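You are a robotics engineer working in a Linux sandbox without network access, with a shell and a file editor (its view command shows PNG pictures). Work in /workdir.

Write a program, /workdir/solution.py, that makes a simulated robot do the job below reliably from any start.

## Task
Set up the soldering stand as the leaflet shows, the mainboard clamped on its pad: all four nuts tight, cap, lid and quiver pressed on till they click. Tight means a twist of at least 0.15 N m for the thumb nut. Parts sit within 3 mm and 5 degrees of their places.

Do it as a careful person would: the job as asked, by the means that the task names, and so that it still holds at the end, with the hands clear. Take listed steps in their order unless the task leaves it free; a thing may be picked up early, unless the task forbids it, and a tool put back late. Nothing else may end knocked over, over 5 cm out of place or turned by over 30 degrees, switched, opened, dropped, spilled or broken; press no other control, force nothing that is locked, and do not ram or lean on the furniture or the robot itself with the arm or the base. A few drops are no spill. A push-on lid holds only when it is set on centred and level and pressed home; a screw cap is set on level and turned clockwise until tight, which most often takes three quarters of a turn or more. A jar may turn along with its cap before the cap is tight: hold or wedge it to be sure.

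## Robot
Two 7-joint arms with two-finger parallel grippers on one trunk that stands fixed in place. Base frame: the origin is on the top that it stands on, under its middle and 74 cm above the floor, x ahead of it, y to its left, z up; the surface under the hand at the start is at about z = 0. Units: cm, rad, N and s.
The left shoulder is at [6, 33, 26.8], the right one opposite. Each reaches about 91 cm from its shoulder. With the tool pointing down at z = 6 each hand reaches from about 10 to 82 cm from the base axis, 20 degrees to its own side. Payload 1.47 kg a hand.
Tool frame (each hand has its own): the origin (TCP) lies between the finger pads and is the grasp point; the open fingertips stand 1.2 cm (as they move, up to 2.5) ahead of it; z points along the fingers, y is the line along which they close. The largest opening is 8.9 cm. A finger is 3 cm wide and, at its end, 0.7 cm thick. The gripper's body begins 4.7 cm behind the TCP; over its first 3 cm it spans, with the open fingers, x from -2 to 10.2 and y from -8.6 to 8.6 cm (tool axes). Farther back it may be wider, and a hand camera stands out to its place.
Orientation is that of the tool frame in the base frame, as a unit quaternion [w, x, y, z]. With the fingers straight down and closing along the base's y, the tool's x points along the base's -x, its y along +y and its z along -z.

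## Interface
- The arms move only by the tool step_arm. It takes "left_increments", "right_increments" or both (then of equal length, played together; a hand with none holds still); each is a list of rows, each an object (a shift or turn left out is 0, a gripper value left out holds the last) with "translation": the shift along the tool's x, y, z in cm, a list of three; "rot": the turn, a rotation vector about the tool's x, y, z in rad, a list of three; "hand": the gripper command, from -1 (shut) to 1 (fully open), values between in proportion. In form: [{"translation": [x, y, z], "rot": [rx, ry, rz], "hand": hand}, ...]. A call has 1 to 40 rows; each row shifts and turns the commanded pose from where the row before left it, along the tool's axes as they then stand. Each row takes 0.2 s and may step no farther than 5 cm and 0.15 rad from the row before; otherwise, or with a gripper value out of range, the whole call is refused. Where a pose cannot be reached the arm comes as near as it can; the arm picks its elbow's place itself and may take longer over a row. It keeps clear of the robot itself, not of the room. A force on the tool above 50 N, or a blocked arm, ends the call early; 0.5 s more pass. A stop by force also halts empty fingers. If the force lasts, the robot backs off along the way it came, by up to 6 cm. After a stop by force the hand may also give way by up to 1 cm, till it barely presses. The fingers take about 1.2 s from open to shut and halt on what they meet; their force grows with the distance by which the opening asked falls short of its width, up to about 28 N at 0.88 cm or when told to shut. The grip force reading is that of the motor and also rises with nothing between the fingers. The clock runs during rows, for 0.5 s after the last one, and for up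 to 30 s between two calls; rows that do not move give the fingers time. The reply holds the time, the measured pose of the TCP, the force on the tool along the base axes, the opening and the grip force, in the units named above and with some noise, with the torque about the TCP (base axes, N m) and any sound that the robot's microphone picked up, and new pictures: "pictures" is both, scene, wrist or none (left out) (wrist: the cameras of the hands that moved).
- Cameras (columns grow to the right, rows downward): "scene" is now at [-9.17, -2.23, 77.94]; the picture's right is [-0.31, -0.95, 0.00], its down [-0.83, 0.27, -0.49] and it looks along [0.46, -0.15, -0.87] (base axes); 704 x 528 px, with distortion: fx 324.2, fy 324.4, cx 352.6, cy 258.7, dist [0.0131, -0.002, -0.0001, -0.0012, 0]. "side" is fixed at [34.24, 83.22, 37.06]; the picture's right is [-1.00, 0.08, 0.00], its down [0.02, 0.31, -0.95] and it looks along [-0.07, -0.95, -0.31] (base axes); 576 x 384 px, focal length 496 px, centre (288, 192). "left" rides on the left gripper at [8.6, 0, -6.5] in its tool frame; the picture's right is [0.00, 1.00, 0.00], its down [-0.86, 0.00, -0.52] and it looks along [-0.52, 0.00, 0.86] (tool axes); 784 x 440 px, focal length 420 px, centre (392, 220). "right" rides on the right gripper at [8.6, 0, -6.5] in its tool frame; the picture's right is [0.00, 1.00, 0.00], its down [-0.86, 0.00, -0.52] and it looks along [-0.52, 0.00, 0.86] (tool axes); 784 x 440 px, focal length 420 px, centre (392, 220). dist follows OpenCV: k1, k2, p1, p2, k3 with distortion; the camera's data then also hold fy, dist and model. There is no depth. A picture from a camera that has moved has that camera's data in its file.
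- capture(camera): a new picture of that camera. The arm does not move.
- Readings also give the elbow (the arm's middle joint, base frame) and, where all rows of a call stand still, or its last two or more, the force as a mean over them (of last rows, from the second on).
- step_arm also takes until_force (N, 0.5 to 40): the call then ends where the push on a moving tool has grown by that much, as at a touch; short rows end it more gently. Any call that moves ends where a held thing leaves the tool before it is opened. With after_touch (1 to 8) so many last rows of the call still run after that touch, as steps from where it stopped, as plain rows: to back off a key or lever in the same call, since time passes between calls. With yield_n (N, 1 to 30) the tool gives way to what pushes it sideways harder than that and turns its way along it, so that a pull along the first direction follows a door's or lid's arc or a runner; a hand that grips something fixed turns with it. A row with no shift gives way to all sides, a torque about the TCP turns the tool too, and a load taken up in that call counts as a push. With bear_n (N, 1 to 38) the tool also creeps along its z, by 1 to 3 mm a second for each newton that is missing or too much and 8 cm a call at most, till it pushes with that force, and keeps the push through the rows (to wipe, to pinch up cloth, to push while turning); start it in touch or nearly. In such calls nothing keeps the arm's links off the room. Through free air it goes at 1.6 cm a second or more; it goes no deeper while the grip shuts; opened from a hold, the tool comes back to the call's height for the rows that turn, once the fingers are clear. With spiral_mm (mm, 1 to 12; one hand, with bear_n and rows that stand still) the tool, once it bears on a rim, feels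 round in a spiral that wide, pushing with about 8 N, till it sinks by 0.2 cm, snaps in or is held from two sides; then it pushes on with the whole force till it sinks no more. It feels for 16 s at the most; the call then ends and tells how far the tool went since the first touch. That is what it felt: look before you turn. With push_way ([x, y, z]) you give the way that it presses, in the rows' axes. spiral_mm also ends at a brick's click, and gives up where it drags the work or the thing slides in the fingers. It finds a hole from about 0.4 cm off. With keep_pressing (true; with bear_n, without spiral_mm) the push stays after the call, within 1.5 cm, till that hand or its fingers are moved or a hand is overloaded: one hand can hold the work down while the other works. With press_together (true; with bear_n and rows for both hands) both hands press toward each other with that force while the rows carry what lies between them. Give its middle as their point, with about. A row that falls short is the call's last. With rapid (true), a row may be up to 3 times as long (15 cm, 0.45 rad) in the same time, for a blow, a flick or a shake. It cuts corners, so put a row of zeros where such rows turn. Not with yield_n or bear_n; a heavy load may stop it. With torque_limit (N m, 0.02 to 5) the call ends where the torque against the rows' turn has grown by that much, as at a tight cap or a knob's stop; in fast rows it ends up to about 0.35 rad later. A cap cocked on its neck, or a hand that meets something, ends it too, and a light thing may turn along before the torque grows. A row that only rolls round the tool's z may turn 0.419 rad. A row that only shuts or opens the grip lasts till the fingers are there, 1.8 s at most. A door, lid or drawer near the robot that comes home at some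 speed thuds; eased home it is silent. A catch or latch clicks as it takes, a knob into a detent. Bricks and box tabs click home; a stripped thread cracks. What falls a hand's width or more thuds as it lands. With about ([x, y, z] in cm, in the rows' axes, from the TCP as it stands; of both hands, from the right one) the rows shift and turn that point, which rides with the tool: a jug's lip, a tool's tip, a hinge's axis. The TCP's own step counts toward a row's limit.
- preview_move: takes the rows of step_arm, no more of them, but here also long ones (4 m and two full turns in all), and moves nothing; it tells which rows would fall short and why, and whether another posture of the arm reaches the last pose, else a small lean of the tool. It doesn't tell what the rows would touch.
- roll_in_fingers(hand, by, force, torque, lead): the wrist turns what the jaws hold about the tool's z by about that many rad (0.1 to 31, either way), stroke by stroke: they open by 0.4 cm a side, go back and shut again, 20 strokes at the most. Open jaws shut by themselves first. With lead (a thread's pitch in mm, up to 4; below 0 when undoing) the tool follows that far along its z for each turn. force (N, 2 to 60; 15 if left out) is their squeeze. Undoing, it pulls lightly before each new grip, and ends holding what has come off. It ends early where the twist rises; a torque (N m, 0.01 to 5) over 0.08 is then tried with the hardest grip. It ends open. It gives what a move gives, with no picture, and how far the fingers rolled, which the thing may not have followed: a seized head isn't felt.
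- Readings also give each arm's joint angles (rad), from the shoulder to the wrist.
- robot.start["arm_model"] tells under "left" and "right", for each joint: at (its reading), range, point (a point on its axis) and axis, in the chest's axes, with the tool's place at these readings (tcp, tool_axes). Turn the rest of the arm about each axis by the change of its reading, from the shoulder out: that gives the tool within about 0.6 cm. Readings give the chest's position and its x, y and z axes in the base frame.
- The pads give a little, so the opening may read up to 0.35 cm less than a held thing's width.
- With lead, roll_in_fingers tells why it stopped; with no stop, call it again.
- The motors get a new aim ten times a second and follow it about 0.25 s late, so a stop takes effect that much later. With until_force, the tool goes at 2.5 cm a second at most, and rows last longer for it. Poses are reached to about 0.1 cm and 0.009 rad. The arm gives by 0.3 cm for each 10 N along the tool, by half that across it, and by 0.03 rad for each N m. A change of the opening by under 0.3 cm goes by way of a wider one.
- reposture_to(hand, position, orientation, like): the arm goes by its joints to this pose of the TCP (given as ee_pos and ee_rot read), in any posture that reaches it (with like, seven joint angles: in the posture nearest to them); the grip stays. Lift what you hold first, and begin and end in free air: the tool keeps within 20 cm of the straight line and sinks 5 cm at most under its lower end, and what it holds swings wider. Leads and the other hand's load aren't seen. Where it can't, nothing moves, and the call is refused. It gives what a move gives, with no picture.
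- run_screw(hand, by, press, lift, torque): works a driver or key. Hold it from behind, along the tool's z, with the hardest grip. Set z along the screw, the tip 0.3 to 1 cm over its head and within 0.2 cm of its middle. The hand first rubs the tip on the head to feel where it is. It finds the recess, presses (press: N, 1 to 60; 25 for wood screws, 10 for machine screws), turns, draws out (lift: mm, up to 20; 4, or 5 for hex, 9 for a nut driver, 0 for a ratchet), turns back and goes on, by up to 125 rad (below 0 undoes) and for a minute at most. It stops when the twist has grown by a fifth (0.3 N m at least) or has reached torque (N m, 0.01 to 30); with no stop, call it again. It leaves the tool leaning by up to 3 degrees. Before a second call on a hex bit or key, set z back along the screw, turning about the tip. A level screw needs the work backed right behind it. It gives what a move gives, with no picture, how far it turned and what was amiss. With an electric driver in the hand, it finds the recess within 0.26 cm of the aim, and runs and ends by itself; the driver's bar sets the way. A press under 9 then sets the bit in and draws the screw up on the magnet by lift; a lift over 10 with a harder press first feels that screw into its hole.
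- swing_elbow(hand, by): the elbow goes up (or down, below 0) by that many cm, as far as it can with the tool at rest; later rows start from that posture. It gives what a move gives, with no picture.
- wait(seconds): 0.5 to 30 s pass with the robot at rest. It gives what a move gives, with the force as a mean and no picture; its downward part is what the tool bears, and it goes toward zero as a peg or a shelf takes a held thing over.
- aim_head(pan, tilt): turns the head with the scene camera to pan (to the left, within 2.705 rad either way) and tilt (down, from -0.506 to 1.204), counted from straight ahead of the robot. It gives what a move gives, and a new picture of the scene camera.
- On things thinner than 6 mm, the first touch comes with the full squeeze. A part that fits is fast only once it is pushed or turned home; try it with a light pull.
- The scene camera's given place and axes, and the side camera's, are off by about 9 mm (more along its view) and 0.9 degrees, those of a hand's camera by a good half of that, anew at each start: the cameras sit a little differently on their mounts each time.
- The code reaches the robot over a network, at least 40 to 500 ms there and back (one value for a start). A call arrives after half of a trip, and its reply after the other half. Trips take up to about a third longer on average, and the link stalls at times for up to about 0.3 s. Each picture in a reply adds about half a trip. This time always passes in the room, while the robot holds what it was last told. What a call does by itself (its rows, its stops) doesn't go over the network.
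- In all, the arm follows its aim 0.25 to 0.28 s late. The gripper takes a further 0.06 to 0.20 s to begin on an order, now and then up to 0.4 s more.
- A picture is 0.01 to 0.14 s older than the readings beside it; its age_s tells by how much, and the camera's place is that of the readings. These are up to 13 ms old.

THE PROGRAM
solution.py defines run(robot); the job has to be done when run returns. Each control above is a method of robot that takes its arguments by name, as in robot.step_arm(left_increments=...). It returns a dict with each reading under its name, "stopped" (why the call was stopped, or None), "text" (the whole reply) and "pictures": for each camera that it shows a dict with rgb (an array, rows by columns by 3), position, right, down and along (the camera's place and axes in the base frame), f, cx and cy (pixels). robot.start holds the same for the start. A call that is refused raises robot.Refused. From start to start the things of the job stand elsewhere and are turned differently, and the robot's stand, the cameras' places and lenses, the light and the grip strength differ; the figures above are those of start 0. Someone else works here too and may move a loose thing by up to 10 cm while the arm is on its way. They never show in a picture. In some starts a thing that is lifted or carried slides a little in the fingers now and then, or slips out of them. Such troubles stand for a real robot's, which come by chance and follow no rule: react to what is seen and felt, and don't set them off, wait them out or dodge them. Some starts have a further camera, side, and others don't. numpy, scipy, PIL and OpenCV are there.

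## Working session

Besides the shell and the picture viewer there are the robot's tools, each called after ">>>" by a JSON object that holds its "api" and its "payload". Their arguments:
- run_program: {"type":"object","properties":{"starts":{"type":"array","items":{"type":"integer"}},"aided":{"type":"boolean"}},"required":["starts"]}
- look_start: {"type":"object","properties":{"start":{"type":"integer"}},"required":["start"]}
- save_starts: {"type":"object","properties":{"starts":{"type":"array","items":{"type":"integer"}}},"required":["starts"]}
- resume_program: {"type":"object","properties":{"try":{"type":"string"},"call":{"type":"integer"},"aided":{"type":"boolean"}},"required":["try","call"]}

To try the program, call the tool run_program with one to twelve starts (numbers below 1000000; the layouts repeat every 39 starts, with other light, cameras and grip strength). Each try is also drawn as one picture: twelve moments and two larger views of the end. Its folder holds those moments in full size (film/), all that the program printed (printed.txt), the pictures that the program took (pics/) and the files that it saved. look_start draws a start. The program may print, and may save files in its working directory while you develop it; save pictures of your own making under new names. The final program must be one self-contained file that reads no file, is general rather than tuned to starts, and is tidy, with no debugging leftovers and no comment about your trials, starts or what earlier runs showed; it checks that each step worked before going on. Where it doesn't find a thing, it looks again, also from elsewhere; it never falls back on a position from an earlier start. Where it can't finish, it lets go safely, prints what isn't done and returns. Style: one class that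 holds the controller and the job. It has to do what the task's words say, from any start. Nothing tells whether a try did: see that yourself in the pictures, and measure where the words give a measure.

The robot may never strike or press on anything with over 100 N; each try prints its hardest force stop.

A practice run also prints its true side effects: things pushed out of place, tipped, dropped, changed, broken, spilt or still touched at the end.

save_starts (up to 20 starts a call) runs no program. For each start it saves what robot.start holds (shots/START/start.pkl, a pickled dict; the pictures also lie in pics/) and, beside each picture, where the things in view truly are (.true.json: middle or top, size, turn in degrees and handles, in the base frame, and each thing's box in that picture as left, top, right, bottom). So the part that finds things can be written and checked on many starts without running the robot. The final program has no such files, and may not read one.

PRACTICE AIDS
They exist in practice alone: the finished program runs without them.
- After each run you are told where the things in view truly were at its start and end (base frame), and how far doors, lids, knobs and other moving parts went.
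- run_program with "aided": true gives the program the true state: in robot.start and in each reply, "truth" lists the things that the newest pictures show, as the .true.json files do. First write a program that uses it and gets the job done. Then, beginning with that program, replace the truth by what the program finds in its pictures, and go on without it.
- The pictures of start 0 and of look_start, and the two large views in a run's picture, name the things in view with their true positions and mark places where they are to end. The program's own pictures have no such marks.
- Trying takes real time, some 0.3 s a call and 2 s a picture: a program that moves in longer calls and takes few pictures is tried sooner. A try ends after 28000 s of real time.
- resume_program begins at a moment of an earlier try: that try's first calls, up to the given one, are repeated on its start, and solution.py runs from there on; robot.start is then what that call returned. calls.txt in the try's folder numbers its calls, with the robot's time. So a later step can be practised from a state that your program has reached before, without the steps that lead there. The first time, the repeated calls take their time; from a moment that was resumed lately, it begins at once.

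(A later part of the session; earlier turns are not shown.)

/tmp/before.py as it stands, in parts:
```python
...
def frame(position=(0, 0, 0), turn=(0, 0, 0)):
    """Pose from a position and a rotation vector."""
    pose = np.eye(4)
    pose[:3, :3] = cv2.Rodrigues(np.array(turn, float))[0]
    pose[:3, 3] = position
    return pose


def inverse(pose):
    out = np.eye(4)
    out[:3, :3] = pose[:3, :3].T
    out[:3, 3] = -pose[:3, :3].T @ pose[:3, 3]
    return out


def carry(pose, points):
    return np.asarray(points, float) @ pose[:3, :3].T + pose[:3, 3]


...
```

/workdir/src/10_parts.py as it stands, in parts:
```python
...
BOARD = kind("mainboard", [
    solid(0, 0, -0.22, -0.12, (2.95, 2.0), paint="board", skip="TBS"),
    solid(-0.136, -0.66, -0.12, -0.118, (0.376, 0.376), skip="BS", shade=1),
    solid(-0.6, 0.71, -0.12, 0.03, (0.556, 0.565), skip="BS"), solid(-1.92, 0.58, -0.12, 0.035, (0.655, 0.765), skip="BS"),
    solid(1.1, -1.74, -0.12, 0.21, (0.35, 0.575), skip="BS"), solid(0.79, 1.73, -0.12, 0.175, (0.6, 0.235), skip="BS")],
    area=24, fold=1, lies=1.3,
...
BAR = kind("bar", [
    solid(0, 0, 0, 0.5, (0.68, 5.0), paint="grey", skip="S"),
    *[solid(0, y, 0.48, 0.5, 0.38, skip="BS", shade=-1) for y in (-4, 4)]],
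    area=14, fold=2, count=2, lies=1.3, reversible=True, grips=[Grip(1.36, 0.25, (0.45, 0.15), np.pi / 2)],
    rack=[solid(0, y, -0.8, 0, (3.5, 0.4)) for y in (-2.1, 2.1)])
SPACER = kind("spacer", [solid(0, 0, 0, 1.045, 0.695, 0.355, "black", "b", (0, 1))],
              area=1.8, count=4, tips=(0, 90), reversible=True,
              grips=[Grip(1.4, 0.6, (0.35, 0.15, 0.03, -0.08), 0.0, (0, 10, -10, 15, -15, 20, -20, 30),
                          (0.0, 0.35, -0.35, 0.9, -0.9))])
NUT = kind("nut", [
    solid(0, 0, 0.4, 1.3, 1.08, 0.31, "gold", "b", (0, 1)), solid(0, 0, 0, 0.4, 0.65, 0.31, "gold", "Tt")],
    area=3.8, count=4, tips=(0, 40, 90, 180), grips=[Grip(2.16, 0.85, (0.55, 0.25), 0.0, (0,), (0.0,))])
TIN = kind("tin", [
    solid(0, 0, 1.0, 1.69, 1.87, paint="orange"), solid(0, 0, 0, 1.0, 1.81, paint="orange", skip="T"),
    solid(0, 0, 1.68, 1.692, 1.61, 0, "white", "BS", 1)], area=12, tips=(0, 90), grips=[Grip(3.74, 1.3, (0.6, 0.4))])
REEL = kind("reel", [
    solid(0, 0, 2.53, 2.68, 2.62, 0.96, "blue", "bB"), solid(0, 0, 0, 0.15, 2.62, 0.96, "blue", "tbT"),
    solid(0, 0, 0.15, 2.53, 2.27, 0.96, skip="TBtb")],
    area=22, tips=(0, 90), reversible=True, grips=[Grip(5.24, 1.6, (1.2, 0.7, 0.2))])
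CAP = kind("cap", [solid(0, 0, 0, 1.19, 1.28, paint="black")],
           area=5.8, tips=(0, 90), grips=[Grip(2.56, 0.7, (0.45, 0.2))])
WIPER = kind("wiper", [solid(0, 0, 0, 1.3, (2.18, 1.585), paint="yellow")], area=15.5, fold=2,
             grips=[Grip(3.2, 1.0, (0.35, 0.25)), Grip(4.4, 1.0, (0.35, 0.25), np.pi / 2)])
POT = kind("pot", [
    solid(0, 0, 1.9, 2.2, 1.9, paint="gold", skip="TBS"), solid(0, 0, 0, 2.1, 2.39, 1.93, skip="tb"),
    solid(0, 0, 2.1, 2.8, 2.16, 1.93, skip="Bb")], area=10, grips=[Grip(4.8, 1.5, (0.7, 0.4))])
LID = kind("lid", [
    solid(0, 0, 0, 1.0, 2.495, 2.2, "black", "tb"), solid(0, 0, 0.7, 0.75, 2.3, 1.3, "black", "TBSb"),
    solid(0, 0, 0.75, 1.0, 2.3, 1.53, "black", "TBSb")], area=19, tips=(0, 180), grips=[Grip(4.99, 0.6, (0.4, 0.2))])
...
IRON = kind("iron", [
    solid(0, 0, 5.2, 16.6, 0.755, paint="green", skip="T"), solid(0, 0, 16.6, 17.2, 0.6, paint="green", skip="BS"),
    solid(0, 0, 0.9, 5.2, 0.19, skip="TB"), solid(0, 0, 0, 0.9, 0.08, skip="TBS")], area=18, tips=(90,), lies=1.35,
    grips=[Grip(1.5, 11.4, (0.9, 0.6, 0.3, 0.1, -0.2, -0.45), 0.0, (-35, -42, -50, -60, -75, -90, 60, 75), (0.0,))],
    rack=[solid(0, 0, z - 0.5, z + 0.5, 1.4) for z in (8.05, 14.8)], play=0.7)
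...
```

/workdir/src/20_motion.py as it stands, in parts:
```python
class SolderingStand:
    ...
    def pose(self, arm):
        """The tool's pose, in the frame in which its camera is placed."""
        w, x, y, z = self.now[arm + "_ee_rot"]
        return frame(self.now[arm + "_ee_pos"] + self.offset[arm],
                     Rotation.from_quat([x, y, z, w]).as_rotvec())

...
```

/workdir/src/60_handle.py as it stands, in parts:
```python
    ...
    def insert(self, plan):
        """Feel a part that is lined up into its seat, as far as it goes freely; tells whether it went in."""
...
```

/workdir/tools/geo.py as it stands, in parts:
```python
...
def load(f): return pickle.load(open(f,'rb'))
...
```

View /workdir/end031_0.png

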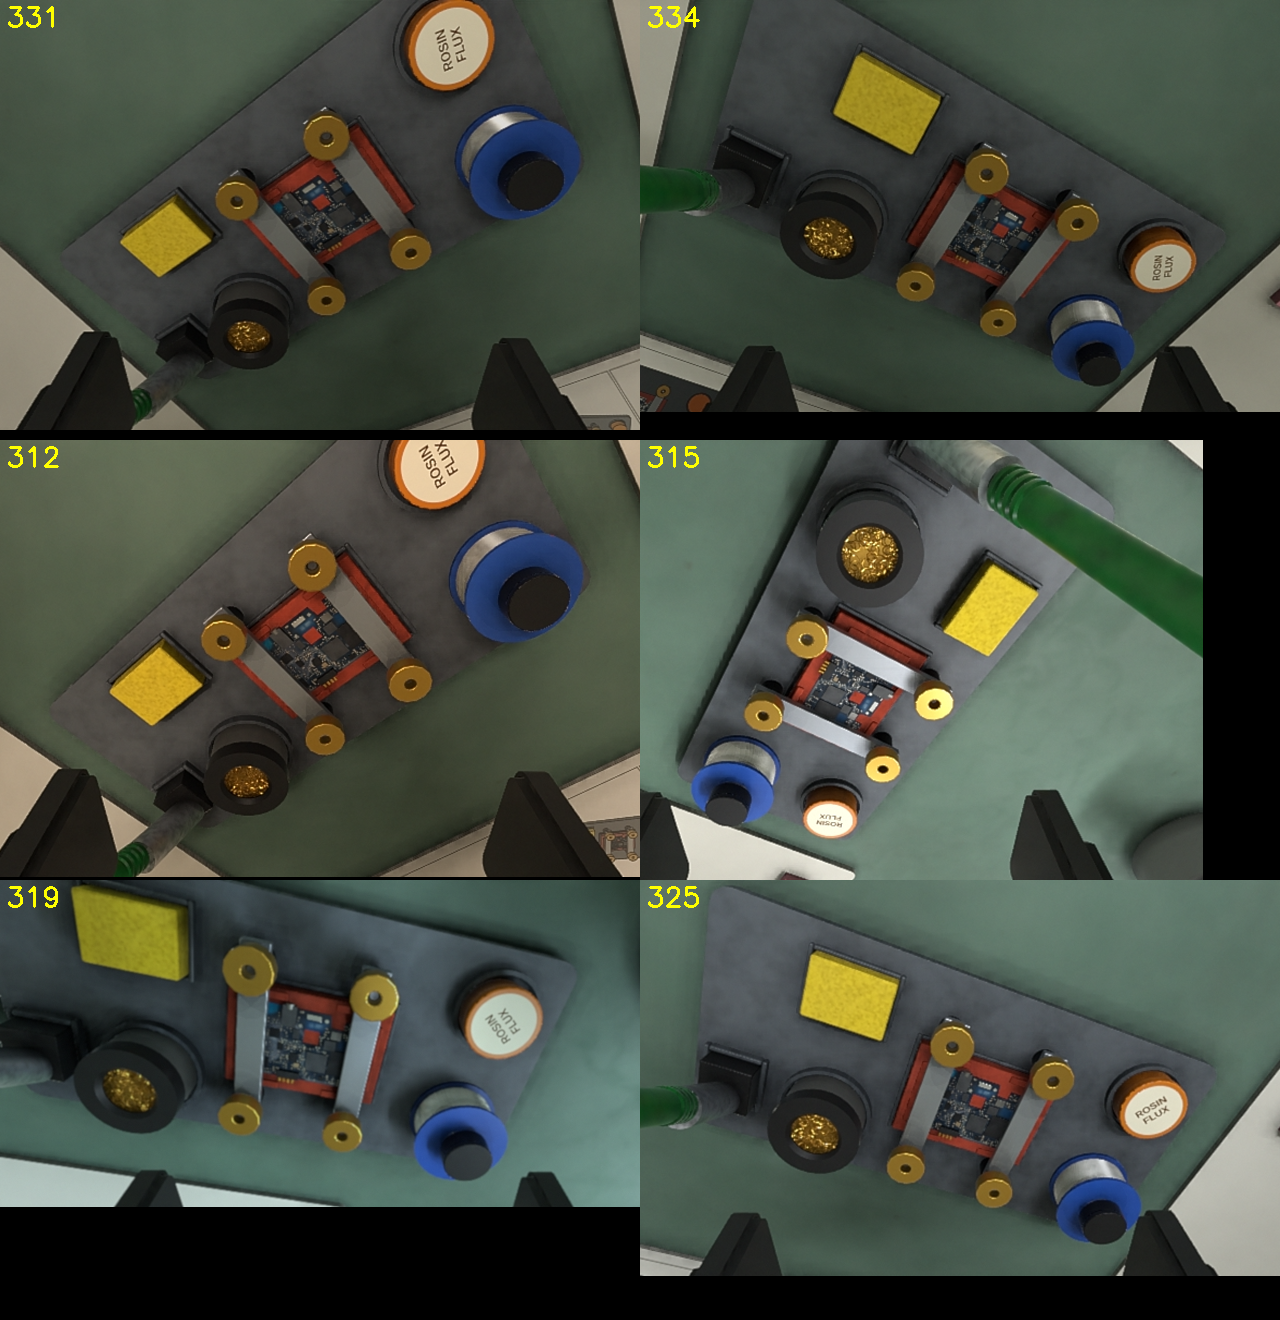

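View /workdir/end031_1.png

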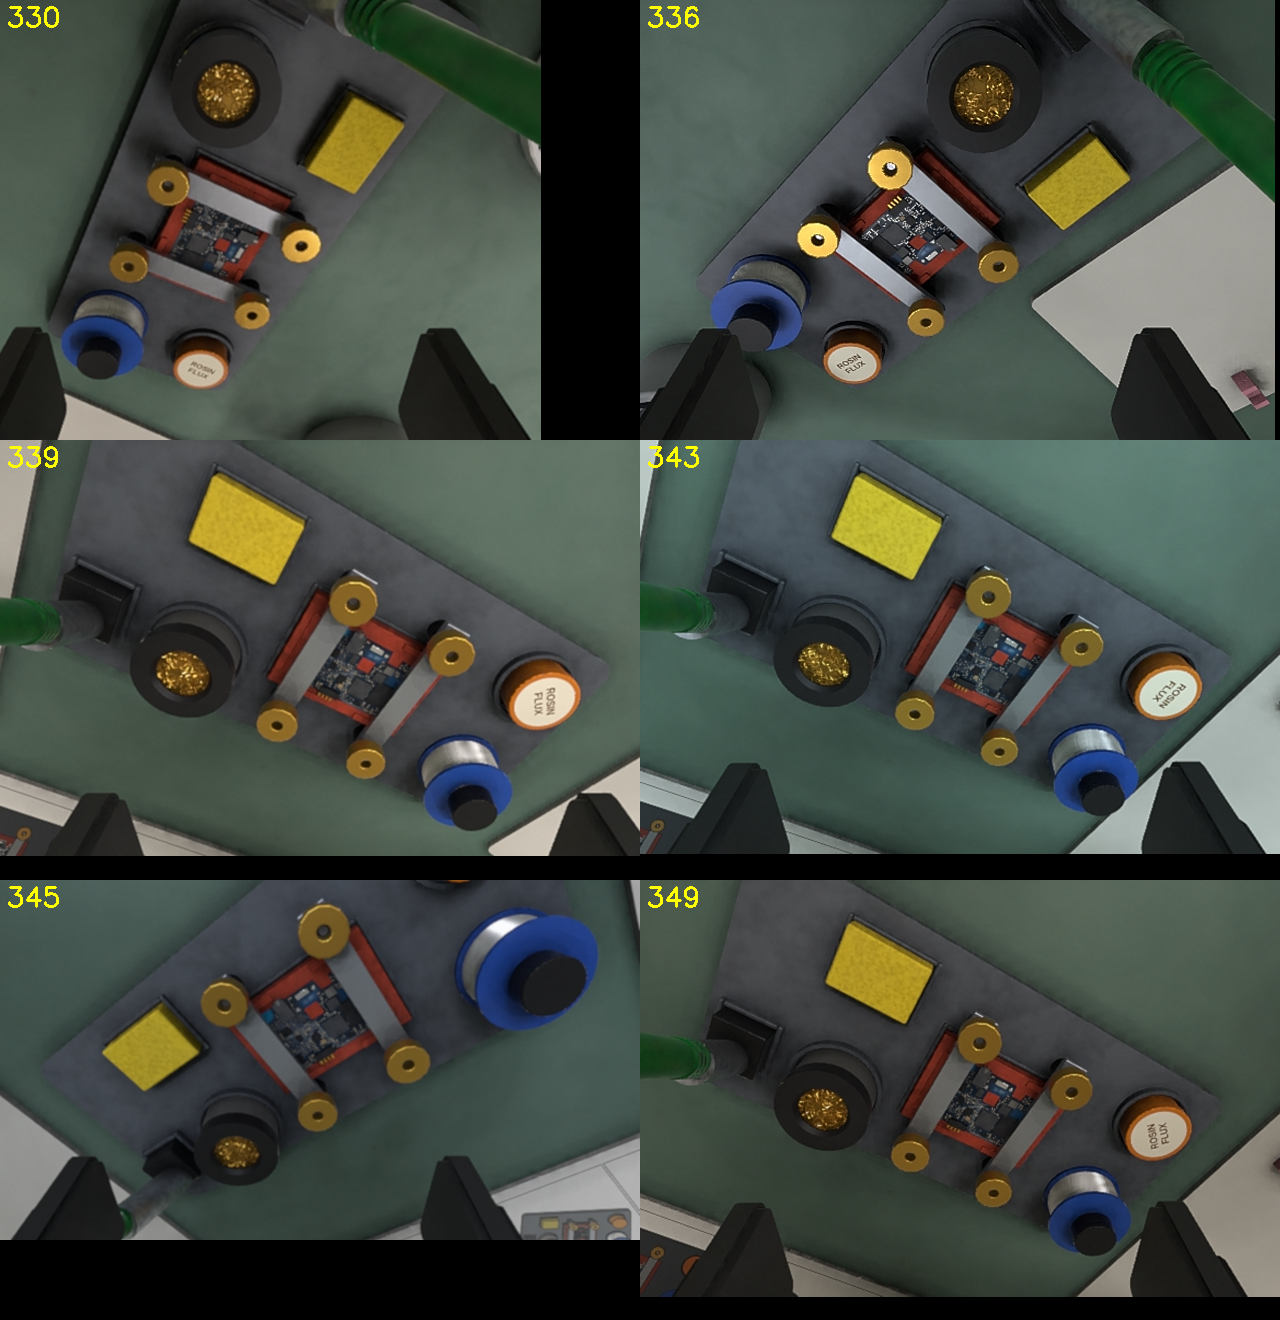

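```bash
cd /workdir; cat > /tmp/meas.py <<'EOF'
import sys, numpy as np
sys.path.insert(0,'/workdir'); import solution as S
# true end places as reported (x y z), base with its turn
D={
331:((31.8,-12.3,-85),"PAD 31.7 -10.8 1.5;BOARD 31.7 -10.8 2.0;SPACER 27.9 -13.9 1.5;BAR 31.4 -8.0 2.3;BAR 31.9 -13.6 2.3;REEL 34.0 -0.9 2.4;TIN 27.0 -1.6 1.9;POT 35.8 -18.7 2.4;WIPER 28.4 -19.6 1.7;IRON 32.4 -24.4 10.7;NUT 27.4 -8.3 3.2;NUT 35.4 -7.6 3.2;NUT 27.9 -13.9 3.2;NUT 35.9 -13.2 3.2;CAP 34.0 -1.0 4.7"),
334:((33.3,8,-90),"PAD 33.3 9.5 1.5;BOARD 33.3 9.6 2.0;SPACER 37.4 12.3 1.5;SPACER 29.3 6.7 1.5;SPACER 29.4 12.3 1.5;BAR 33.4 6.7 2.3;BAR 33.4 12.3 2.3;REEL 36.5 18.9 2.4;TIN 29.6 19.1 1.9;POT 36.7 1.2 2.4;WIPER 29.3 1.0 1.7;IRON 32.8 -4.2 10.7;NUT 29.3 6.7 3.2;NUT 37.3 12.3 3.2;NUT 29.3 12.3 3.2"),
312:((33.3,-17,-90),"PAD 33.3 -15.6 1.5;BOARD 33.3 -15.5 2.0;SPACER 29.3 -12.7 1.5;SPACER 29.3 -18.3 1.5;BAR 33.3 -12.6 2.3;BAR 33.2 -18.3 2.3;REEL 36.5 -6.0 2.4;TIN 29.5 -6.0 1.9;POT 36.7 -23.8 2.4;WIPER 29.3 -24.0 1.7;IRON 32.7 -29.2 10.7;NUT 29.3 -12.7 3.2;NUT 37.3 -18.3 3.2;NUT 37.3 -12.7 3.2;NUT 29.3 -18.3 3.2"),
315:((33.3,-2,-90),"PAD 33.3 -0.5 1.5;BOARD 33.3 -0.5 2.0;SPACER 37.3 -3.2 1.5;SPACER 29.3 -3.3 1.5;SPACER 29.3 2.3 1.5;SPACER 37.3 2.3 1.5;BAR 33.3 2.3 2.3;BAR 33.2 -3.3 2.3;REEL 36.5 9.0 2.4;TIN 29.4 9.1 1.9;POT 36.7 -8.7 2.4;WIPER 29.3 -9.0 1.7;IRON 32.7 -14.2 10.7;NUT 37.3 -3.3 3.2;NUT 29.3 -3.3 3.2"),
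319:((29.5,-22.3,0),"PAD 28.0 -22.2 1.5;BOARD 27.9 -22.2 2.0;SPACER 30.8 -18.3 1.5;SPACER 25.2 -26.3 1.5;SPACER 30.9 -26.3 1.5;SPACER 25.1 -18.2 1.5;BAR 30.8 -22.3 2.3;BAR 25.2 -22.2 2.3;REEL 18.6 -19.0 2.4;TIN 18.5 -25.9 1.9;POT 36.3 -18.9 2.4;WIPER 36.6 -26.2 1.7;IRON 41.6 -22.8 10.7;NUT 25.2 -18.3 3.2;NUT 25.2 -26.3 3.2"),
325:((33.2,-2,-90),"PAD 33.2 -0.5 1.5;BOARD 33.3 -0.6 2.0;SPACER 29.2 -3.4 1.5;SPACER 37.3 2.2 1.5;SPACER 37.2 -3.3 1.5;SPACER 29.3 2.3 1.5;BAR 33.3 2.4 2.3;BAR 33.3 -3.3 2.3;REEL 36.5 9.0 2.4;TIN 29.4 9.0 1.9;POT 36.6 -8.7 2.4;WIPER 29.1 -8.9 1.7;IRON 32.7 -14.2 10.7;NUT 37.2 2.3 3.2;NUT 29.2 2.3 3.2"),
330:((22.2,-16.2,-88),"PAD 22.2 -14.7 1.5;BOARD 22.1 -14.6 2.0;BAR 22.3 -17.5 2.3;BAR 22.1 -11.9 2.3;REEL 25.1 -5.1 2.4;TIN 18.1 -5.2 1.9;POT 25.8 -22.9 2.4;WIPER 18.4 -23.3 1.7;IRON 22.0 -28.3 10.7;NUT 18.0 -12.0 3.2;NUT 26.0 -11.8 3.2;NUT 26.2 -17.4 3.2;NUT 18.2 -17.6 3.2;CAP 25.0 -5.1 4.7;LID 25.8 -22.9 3.7"),
336:((23.5,-.3,1),"PAD 22.0 -0.3 1.5;BOARD 22.0 -0.3 2.0;SPACER 19.3 -4.3 1.5;SPACER 24.7 3.8 1.5;SPACER 24.9 -4.2 1.5;SPACER 19.2 3.6 1.5;BAR 24.7 -0.2 2.3;BAR 19.2 -0.4 2.3;REEL 12.4 2.7 2.4;TIN 12.6 -4.3 1.9;POT 30.1 3.4 2.4;WIPER 30.7 -4.1 1.7;IRON 35.6 -0.5 10.7;NUT 24.7 3.8 3.2;NUT 24.9 -4.2 3.2"),
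339:((34,7.5,-90),"PAD 34.0 8.9 1.5;BOARD 34.0 8.9 2.0;SPACER 30.0 6.2 1.5;SPACER 30.0 11.7 1.5;SPACER 38.0 11.8 1.5;BAR 33.9 6.2 2.3;BAR 34.0 11.8 2.3;REEL 37.3 18.5 2.4;TIN 30.2 18.5 1.9;POT 37.4 0.6 2.4;WIPER 30.0 0.5 1.7;IRON 33.5 -4.7 10.7;NUT 38.0 11.8 3.2;NUT 30.0 11.8 3.2;NUT 30.0 6.2 3.2"),
343:((33.3,8,-90),"PAD 33.3 9.4 1.5;BOARD 33.3 9.5 2.0;SPACER 37.3 6.7 1.5;SPACER 29.3 12.4 1.5;SPACER 29.3 6.7 1.5;SPACER 37.4 12.3 1.5;BAR 33.4 6.7 2.3;BAR 33.2 12.3 2.3;REEL 36.6 18.9 2.4;TIN 29.6 19.0 1.9;POT 36.7 1.1 2.4;WIPER 29.3 1.1 1.7;IRON 32.7 -4.2 10.7;NUT 37.3 12.3 3.2;NUT 29.3 12.3 3.2"),
345:((33.1,-11.4,-89),"PAD 33.1 -10.0 1.5;BOARD 33.1 -9.9 2.0;SPACER 37.0 -7.0 1.5;SPACER 29.1 -12.9 1.5;SPACER 29.0 -7.3 1.5;SPACER 37.1 -12.6 1.5;BAR 33.2 -12.8 2.3;BAR 33.0 -7.1 2.3;REEL 36.1 -0.3 2.4;TIN 29.1 -0.4 1.9;POT 36.7 -18.1 2.4;WIPER 29.3 -18.5 1.7;IRON 32.9 -23.5 10.7;NUT 37.0 -7.1 3.2;NUT 29.0 -7.2 3.2"),
349:((34.2,8,-89),"PAD 34.2 9.4 1.5;BOARD 34.1 9.3 2.0;SPACER 38.2 6.8 1.5;SPACER 38.1 12.3 1.5;SPACER 30.1 12.1 1.5;SPACER 30.3 6.6 1.5;BAR 34.0 12.2 2.3;BAR 34.3 6.6 2.3;REEL 37.2 19.0 2.4;TIN 30.1 18.9 1.9;POT 37.8 1.3 2.4;WIPER 30.3 0.8 1.7;IRON 33.9 -4.3 10.7;NUT 30.2 6.6 3.2;NUT 38.1 12.3 3.2")}
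worst={};irons=[]
for n,((x,y,a),s) in D.items():
    inv=S.inverse(S.frame((x,y,0),(0,0,np.radians(a))))
    for it in s.split(';'):
        k,*p=it.split(); p=S.carry(inv,list(map(float,p)))
        if k=='IRON': irons.append(p); continue
        off=min(np.linalg.norm(seat.pose[:2,3]-p[:2]) for seat in S.SEATS if seat.kind is getattr(S,k))
        worst.setdefault(k,[]).append((round(float(off),2),n))
print({k:max(v) for k,v in worst.items()})
irons=np.array(irons); print('iron mean',irons.mean(0).round(2),'max spread',np.linalg.norm(irons-irons.mean(0),axis=1).max().round(2))
EOF
python3 /tmp/meas.py
cat > /tmp/grips.py <<'EOF'
import glob,json,sys,numpy as np
sys.path.insert(0,'/workdir'); import solution as S
exec(open('/tmp/meas.py').read().split('worst={}')[0])
for n,((x,y,a),_) in D.items():
    inv=S.inverse(S.frame((x,y,0),(0,0,np.radians(a)))); P=[]
    for f in sorted(glob.glob(f'runs/031_start{n}/pics/*_left.json')+glob.glob(f'runs/031_start{n}/pics/*_right.json'),key=lambda f:int(f.split('/')[-1].split('_')[0])):
        c=json.load(open(f)); T=np.eye(4); T[:3,:3]=np.array([c['right'],c['down'],c['along']]).T; T[:3,3]=c['position']
        P.append((f.split('/')[-1][:-5],T@S.inverse(S.CAMERA_MOUNT)))
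    on=lambda T:(np.abs(S.carry(inv,T[:3,3])[:2])<(17,8)).all()
    out=[];g=0
    for i in range(1,len(P)-1):
        A,B,C=P[i-1][1],P[i][1],P[i+1][1]; d=(A-B)[:3,3]
        if np.abs(A-B)[:3,:3].max()<.06 and 3.3<np.linalg.norm(d)<5.5 and d[2]>2.5 and B[2,3]<4.6:
            g+=1
            if not(on(C) and C[2,3]<22 and P[i+1][0][-4:]==P[i][0][-4:]):
                out.append(f"{P[i][0]}@{B[:3,3].round(0).astype(int).tolist()}->{P[i+1][0]}@{C[:3,3].round(0).astype(int).tolist()}")
    print(n,'grips',g,'not straight to a seat:',*out,sep='\n    ' if 0 else ' ')
EOF
python3 /tmp/grips.py | sed 's/, /,/g'
```

```text
{'PAD': (0.1, 349), 'BOARD': (0.21, 349), 'SPACER': (0.14, 325), 'BAR': (0.16, 349), 'REEL': (0.14, 343), 'TIN': (0.2, 319), 'POT': (0.23, 336), 'WIPER': (0.15, 336), 'NUT': (0.08, 336), 'CAP': (0.08, 331), 'LID': (0.04, 330)}
iron mean [12.16 -0.52 10.7 ] max spread 0.13
331 grips 20 not straight to a seat: 214_left@[14,26,3]->222_left@[43,31,8]
334 grips 22 not straight to a seat: 296_left@[58,35,3]->302_left@[37,52,7] 377_left@[20,31,3]->384_left@[36,52,8] 427_left@[19,42,3]->435_left@[36,52,8]
312 grips 22 not straight to a seat: 168_right@[16,7,3]->170_right@[16,7,7] 245_right@[9,4,3]->252_right@[27,-12,25] 570_right@[18,-27,3]->578_right@[38,-64,7]
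315 grips 21 not straight to a seat: 296_left@[64,26,3]->302_left@[56,40,7] 479_right@[20,-41,3]->481_right@[20,-41,7]
319 grips 20 not straight to a seat: 423_right@[31,-69,3]->430_right@[31,-69,8]
325 grips 23 not straight to a seat: 166_left@[53,24,3]->175_left@[54,41,7] 311_left@[49,26,4]->317_left@[38,5,25] 467_left@[17,35,4]->469_left@[17,35,8] 485_left@[16,35,3]->494_left@[55,39,7] 624_right@[33,-28,4]->630_right@[26,1,25]
330 grips 22 not straight to a seat: 337_left@[33,24,3]->345_left@[44,26,7] 521_right@[34,-25,3]->527_right@[34,-25,8] 599_right@[1,-24,3]->608_right@[46,-62,7]
336 grips 22 not straight to a seat: 351_right@[12,18,3]->360_right@[55,-36,7] 405_left@[8,22,3]->414_left@[37,50,7] 456_right@[51,-25,4]->463_right@[16,1,25]
339 grips 22 not straight to a seat: 234_left@[46,48,3]->243_left@[40,52,7] 358_left@[48,-1,3]->360_left@[48,-1,7]
343 grips 22 not straight to a seat: 083_left@[20,46,3]->092_left@[36,15,25] 341_left@[38,47,3]->346_left@[36,15,26] 559_left@[13,-9,3]->565_left@[36,15,25]
345 grips 21 not straight to a seat: 365_left@[13,23,3]->373_left@[43,31,8] 487_right@[17,-32,3]->495_right@[46,-57,8]
349 grips 23 not straight to a seat: 291_left@[58,33,3]->293_left@[58,33,8] 405_left@[64,35,3]->411_left@[55,51,7] 524_right@[23,-36,3]->533_right@[54,-34,7] 592_right@[17,-26,3]->600_right@[54,-33,7]
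```

```bash
cd /workdir; cat > /tmp/sl.py <<'EOF'
import glob,cv2,numpy as np
cases=[(312,245),(325,311),(325,624),(336,456),(343,83),(343,341),(343,559)]
rows=[]
for n,k in cases:
    fs=sorted(glob.glob(f'runs/031_start{n}/pics/*_left.png')+glob.glob(f'runs/031_start{n}/pics/*_right.png'),key=lambda f:int(f.split('/')[-1].split('_')[0]))
    i=[int(f.split('/')[-1].split('_')[0]) for f in fs].index(k); row=[]
    for j in (0,1,3,5):
        im=cv2.resize(cv2.imread(fs[i+j]),(392,220),interpolation=cv2.INTER_AREA)
        cv2.putText(im,f"{n} {fs[i+j].split('/')[-1][:-4]}",(4,16),0,.55,(0,255,255),2); row.append(im)
    rows.append(np.hstack(row))
cv2.imwrite('slips031.png',np.vstack(rows))
EOF
python3 /tmp/sl.py
```

```text
(no output)
```

View /workdir/slips031.png

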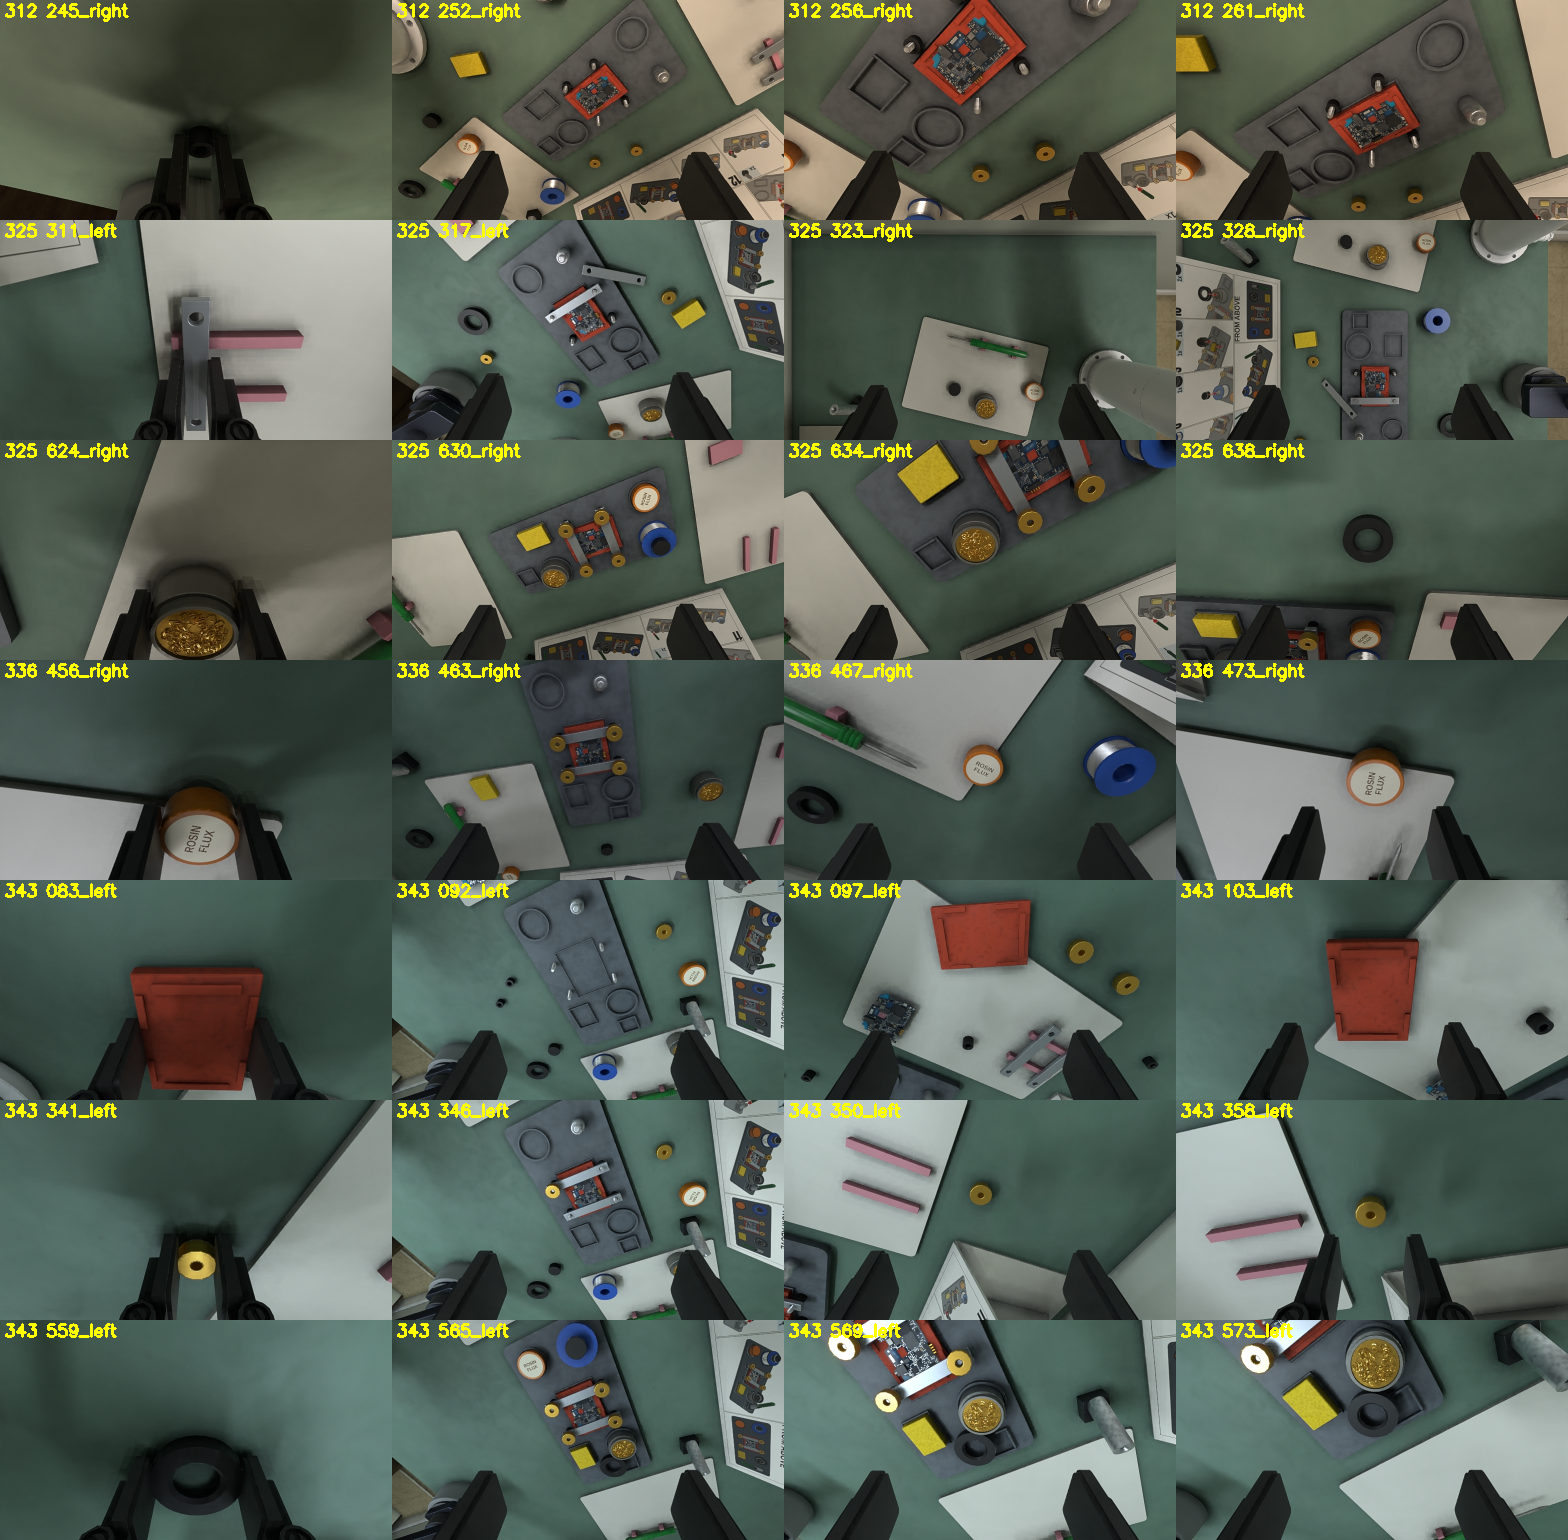

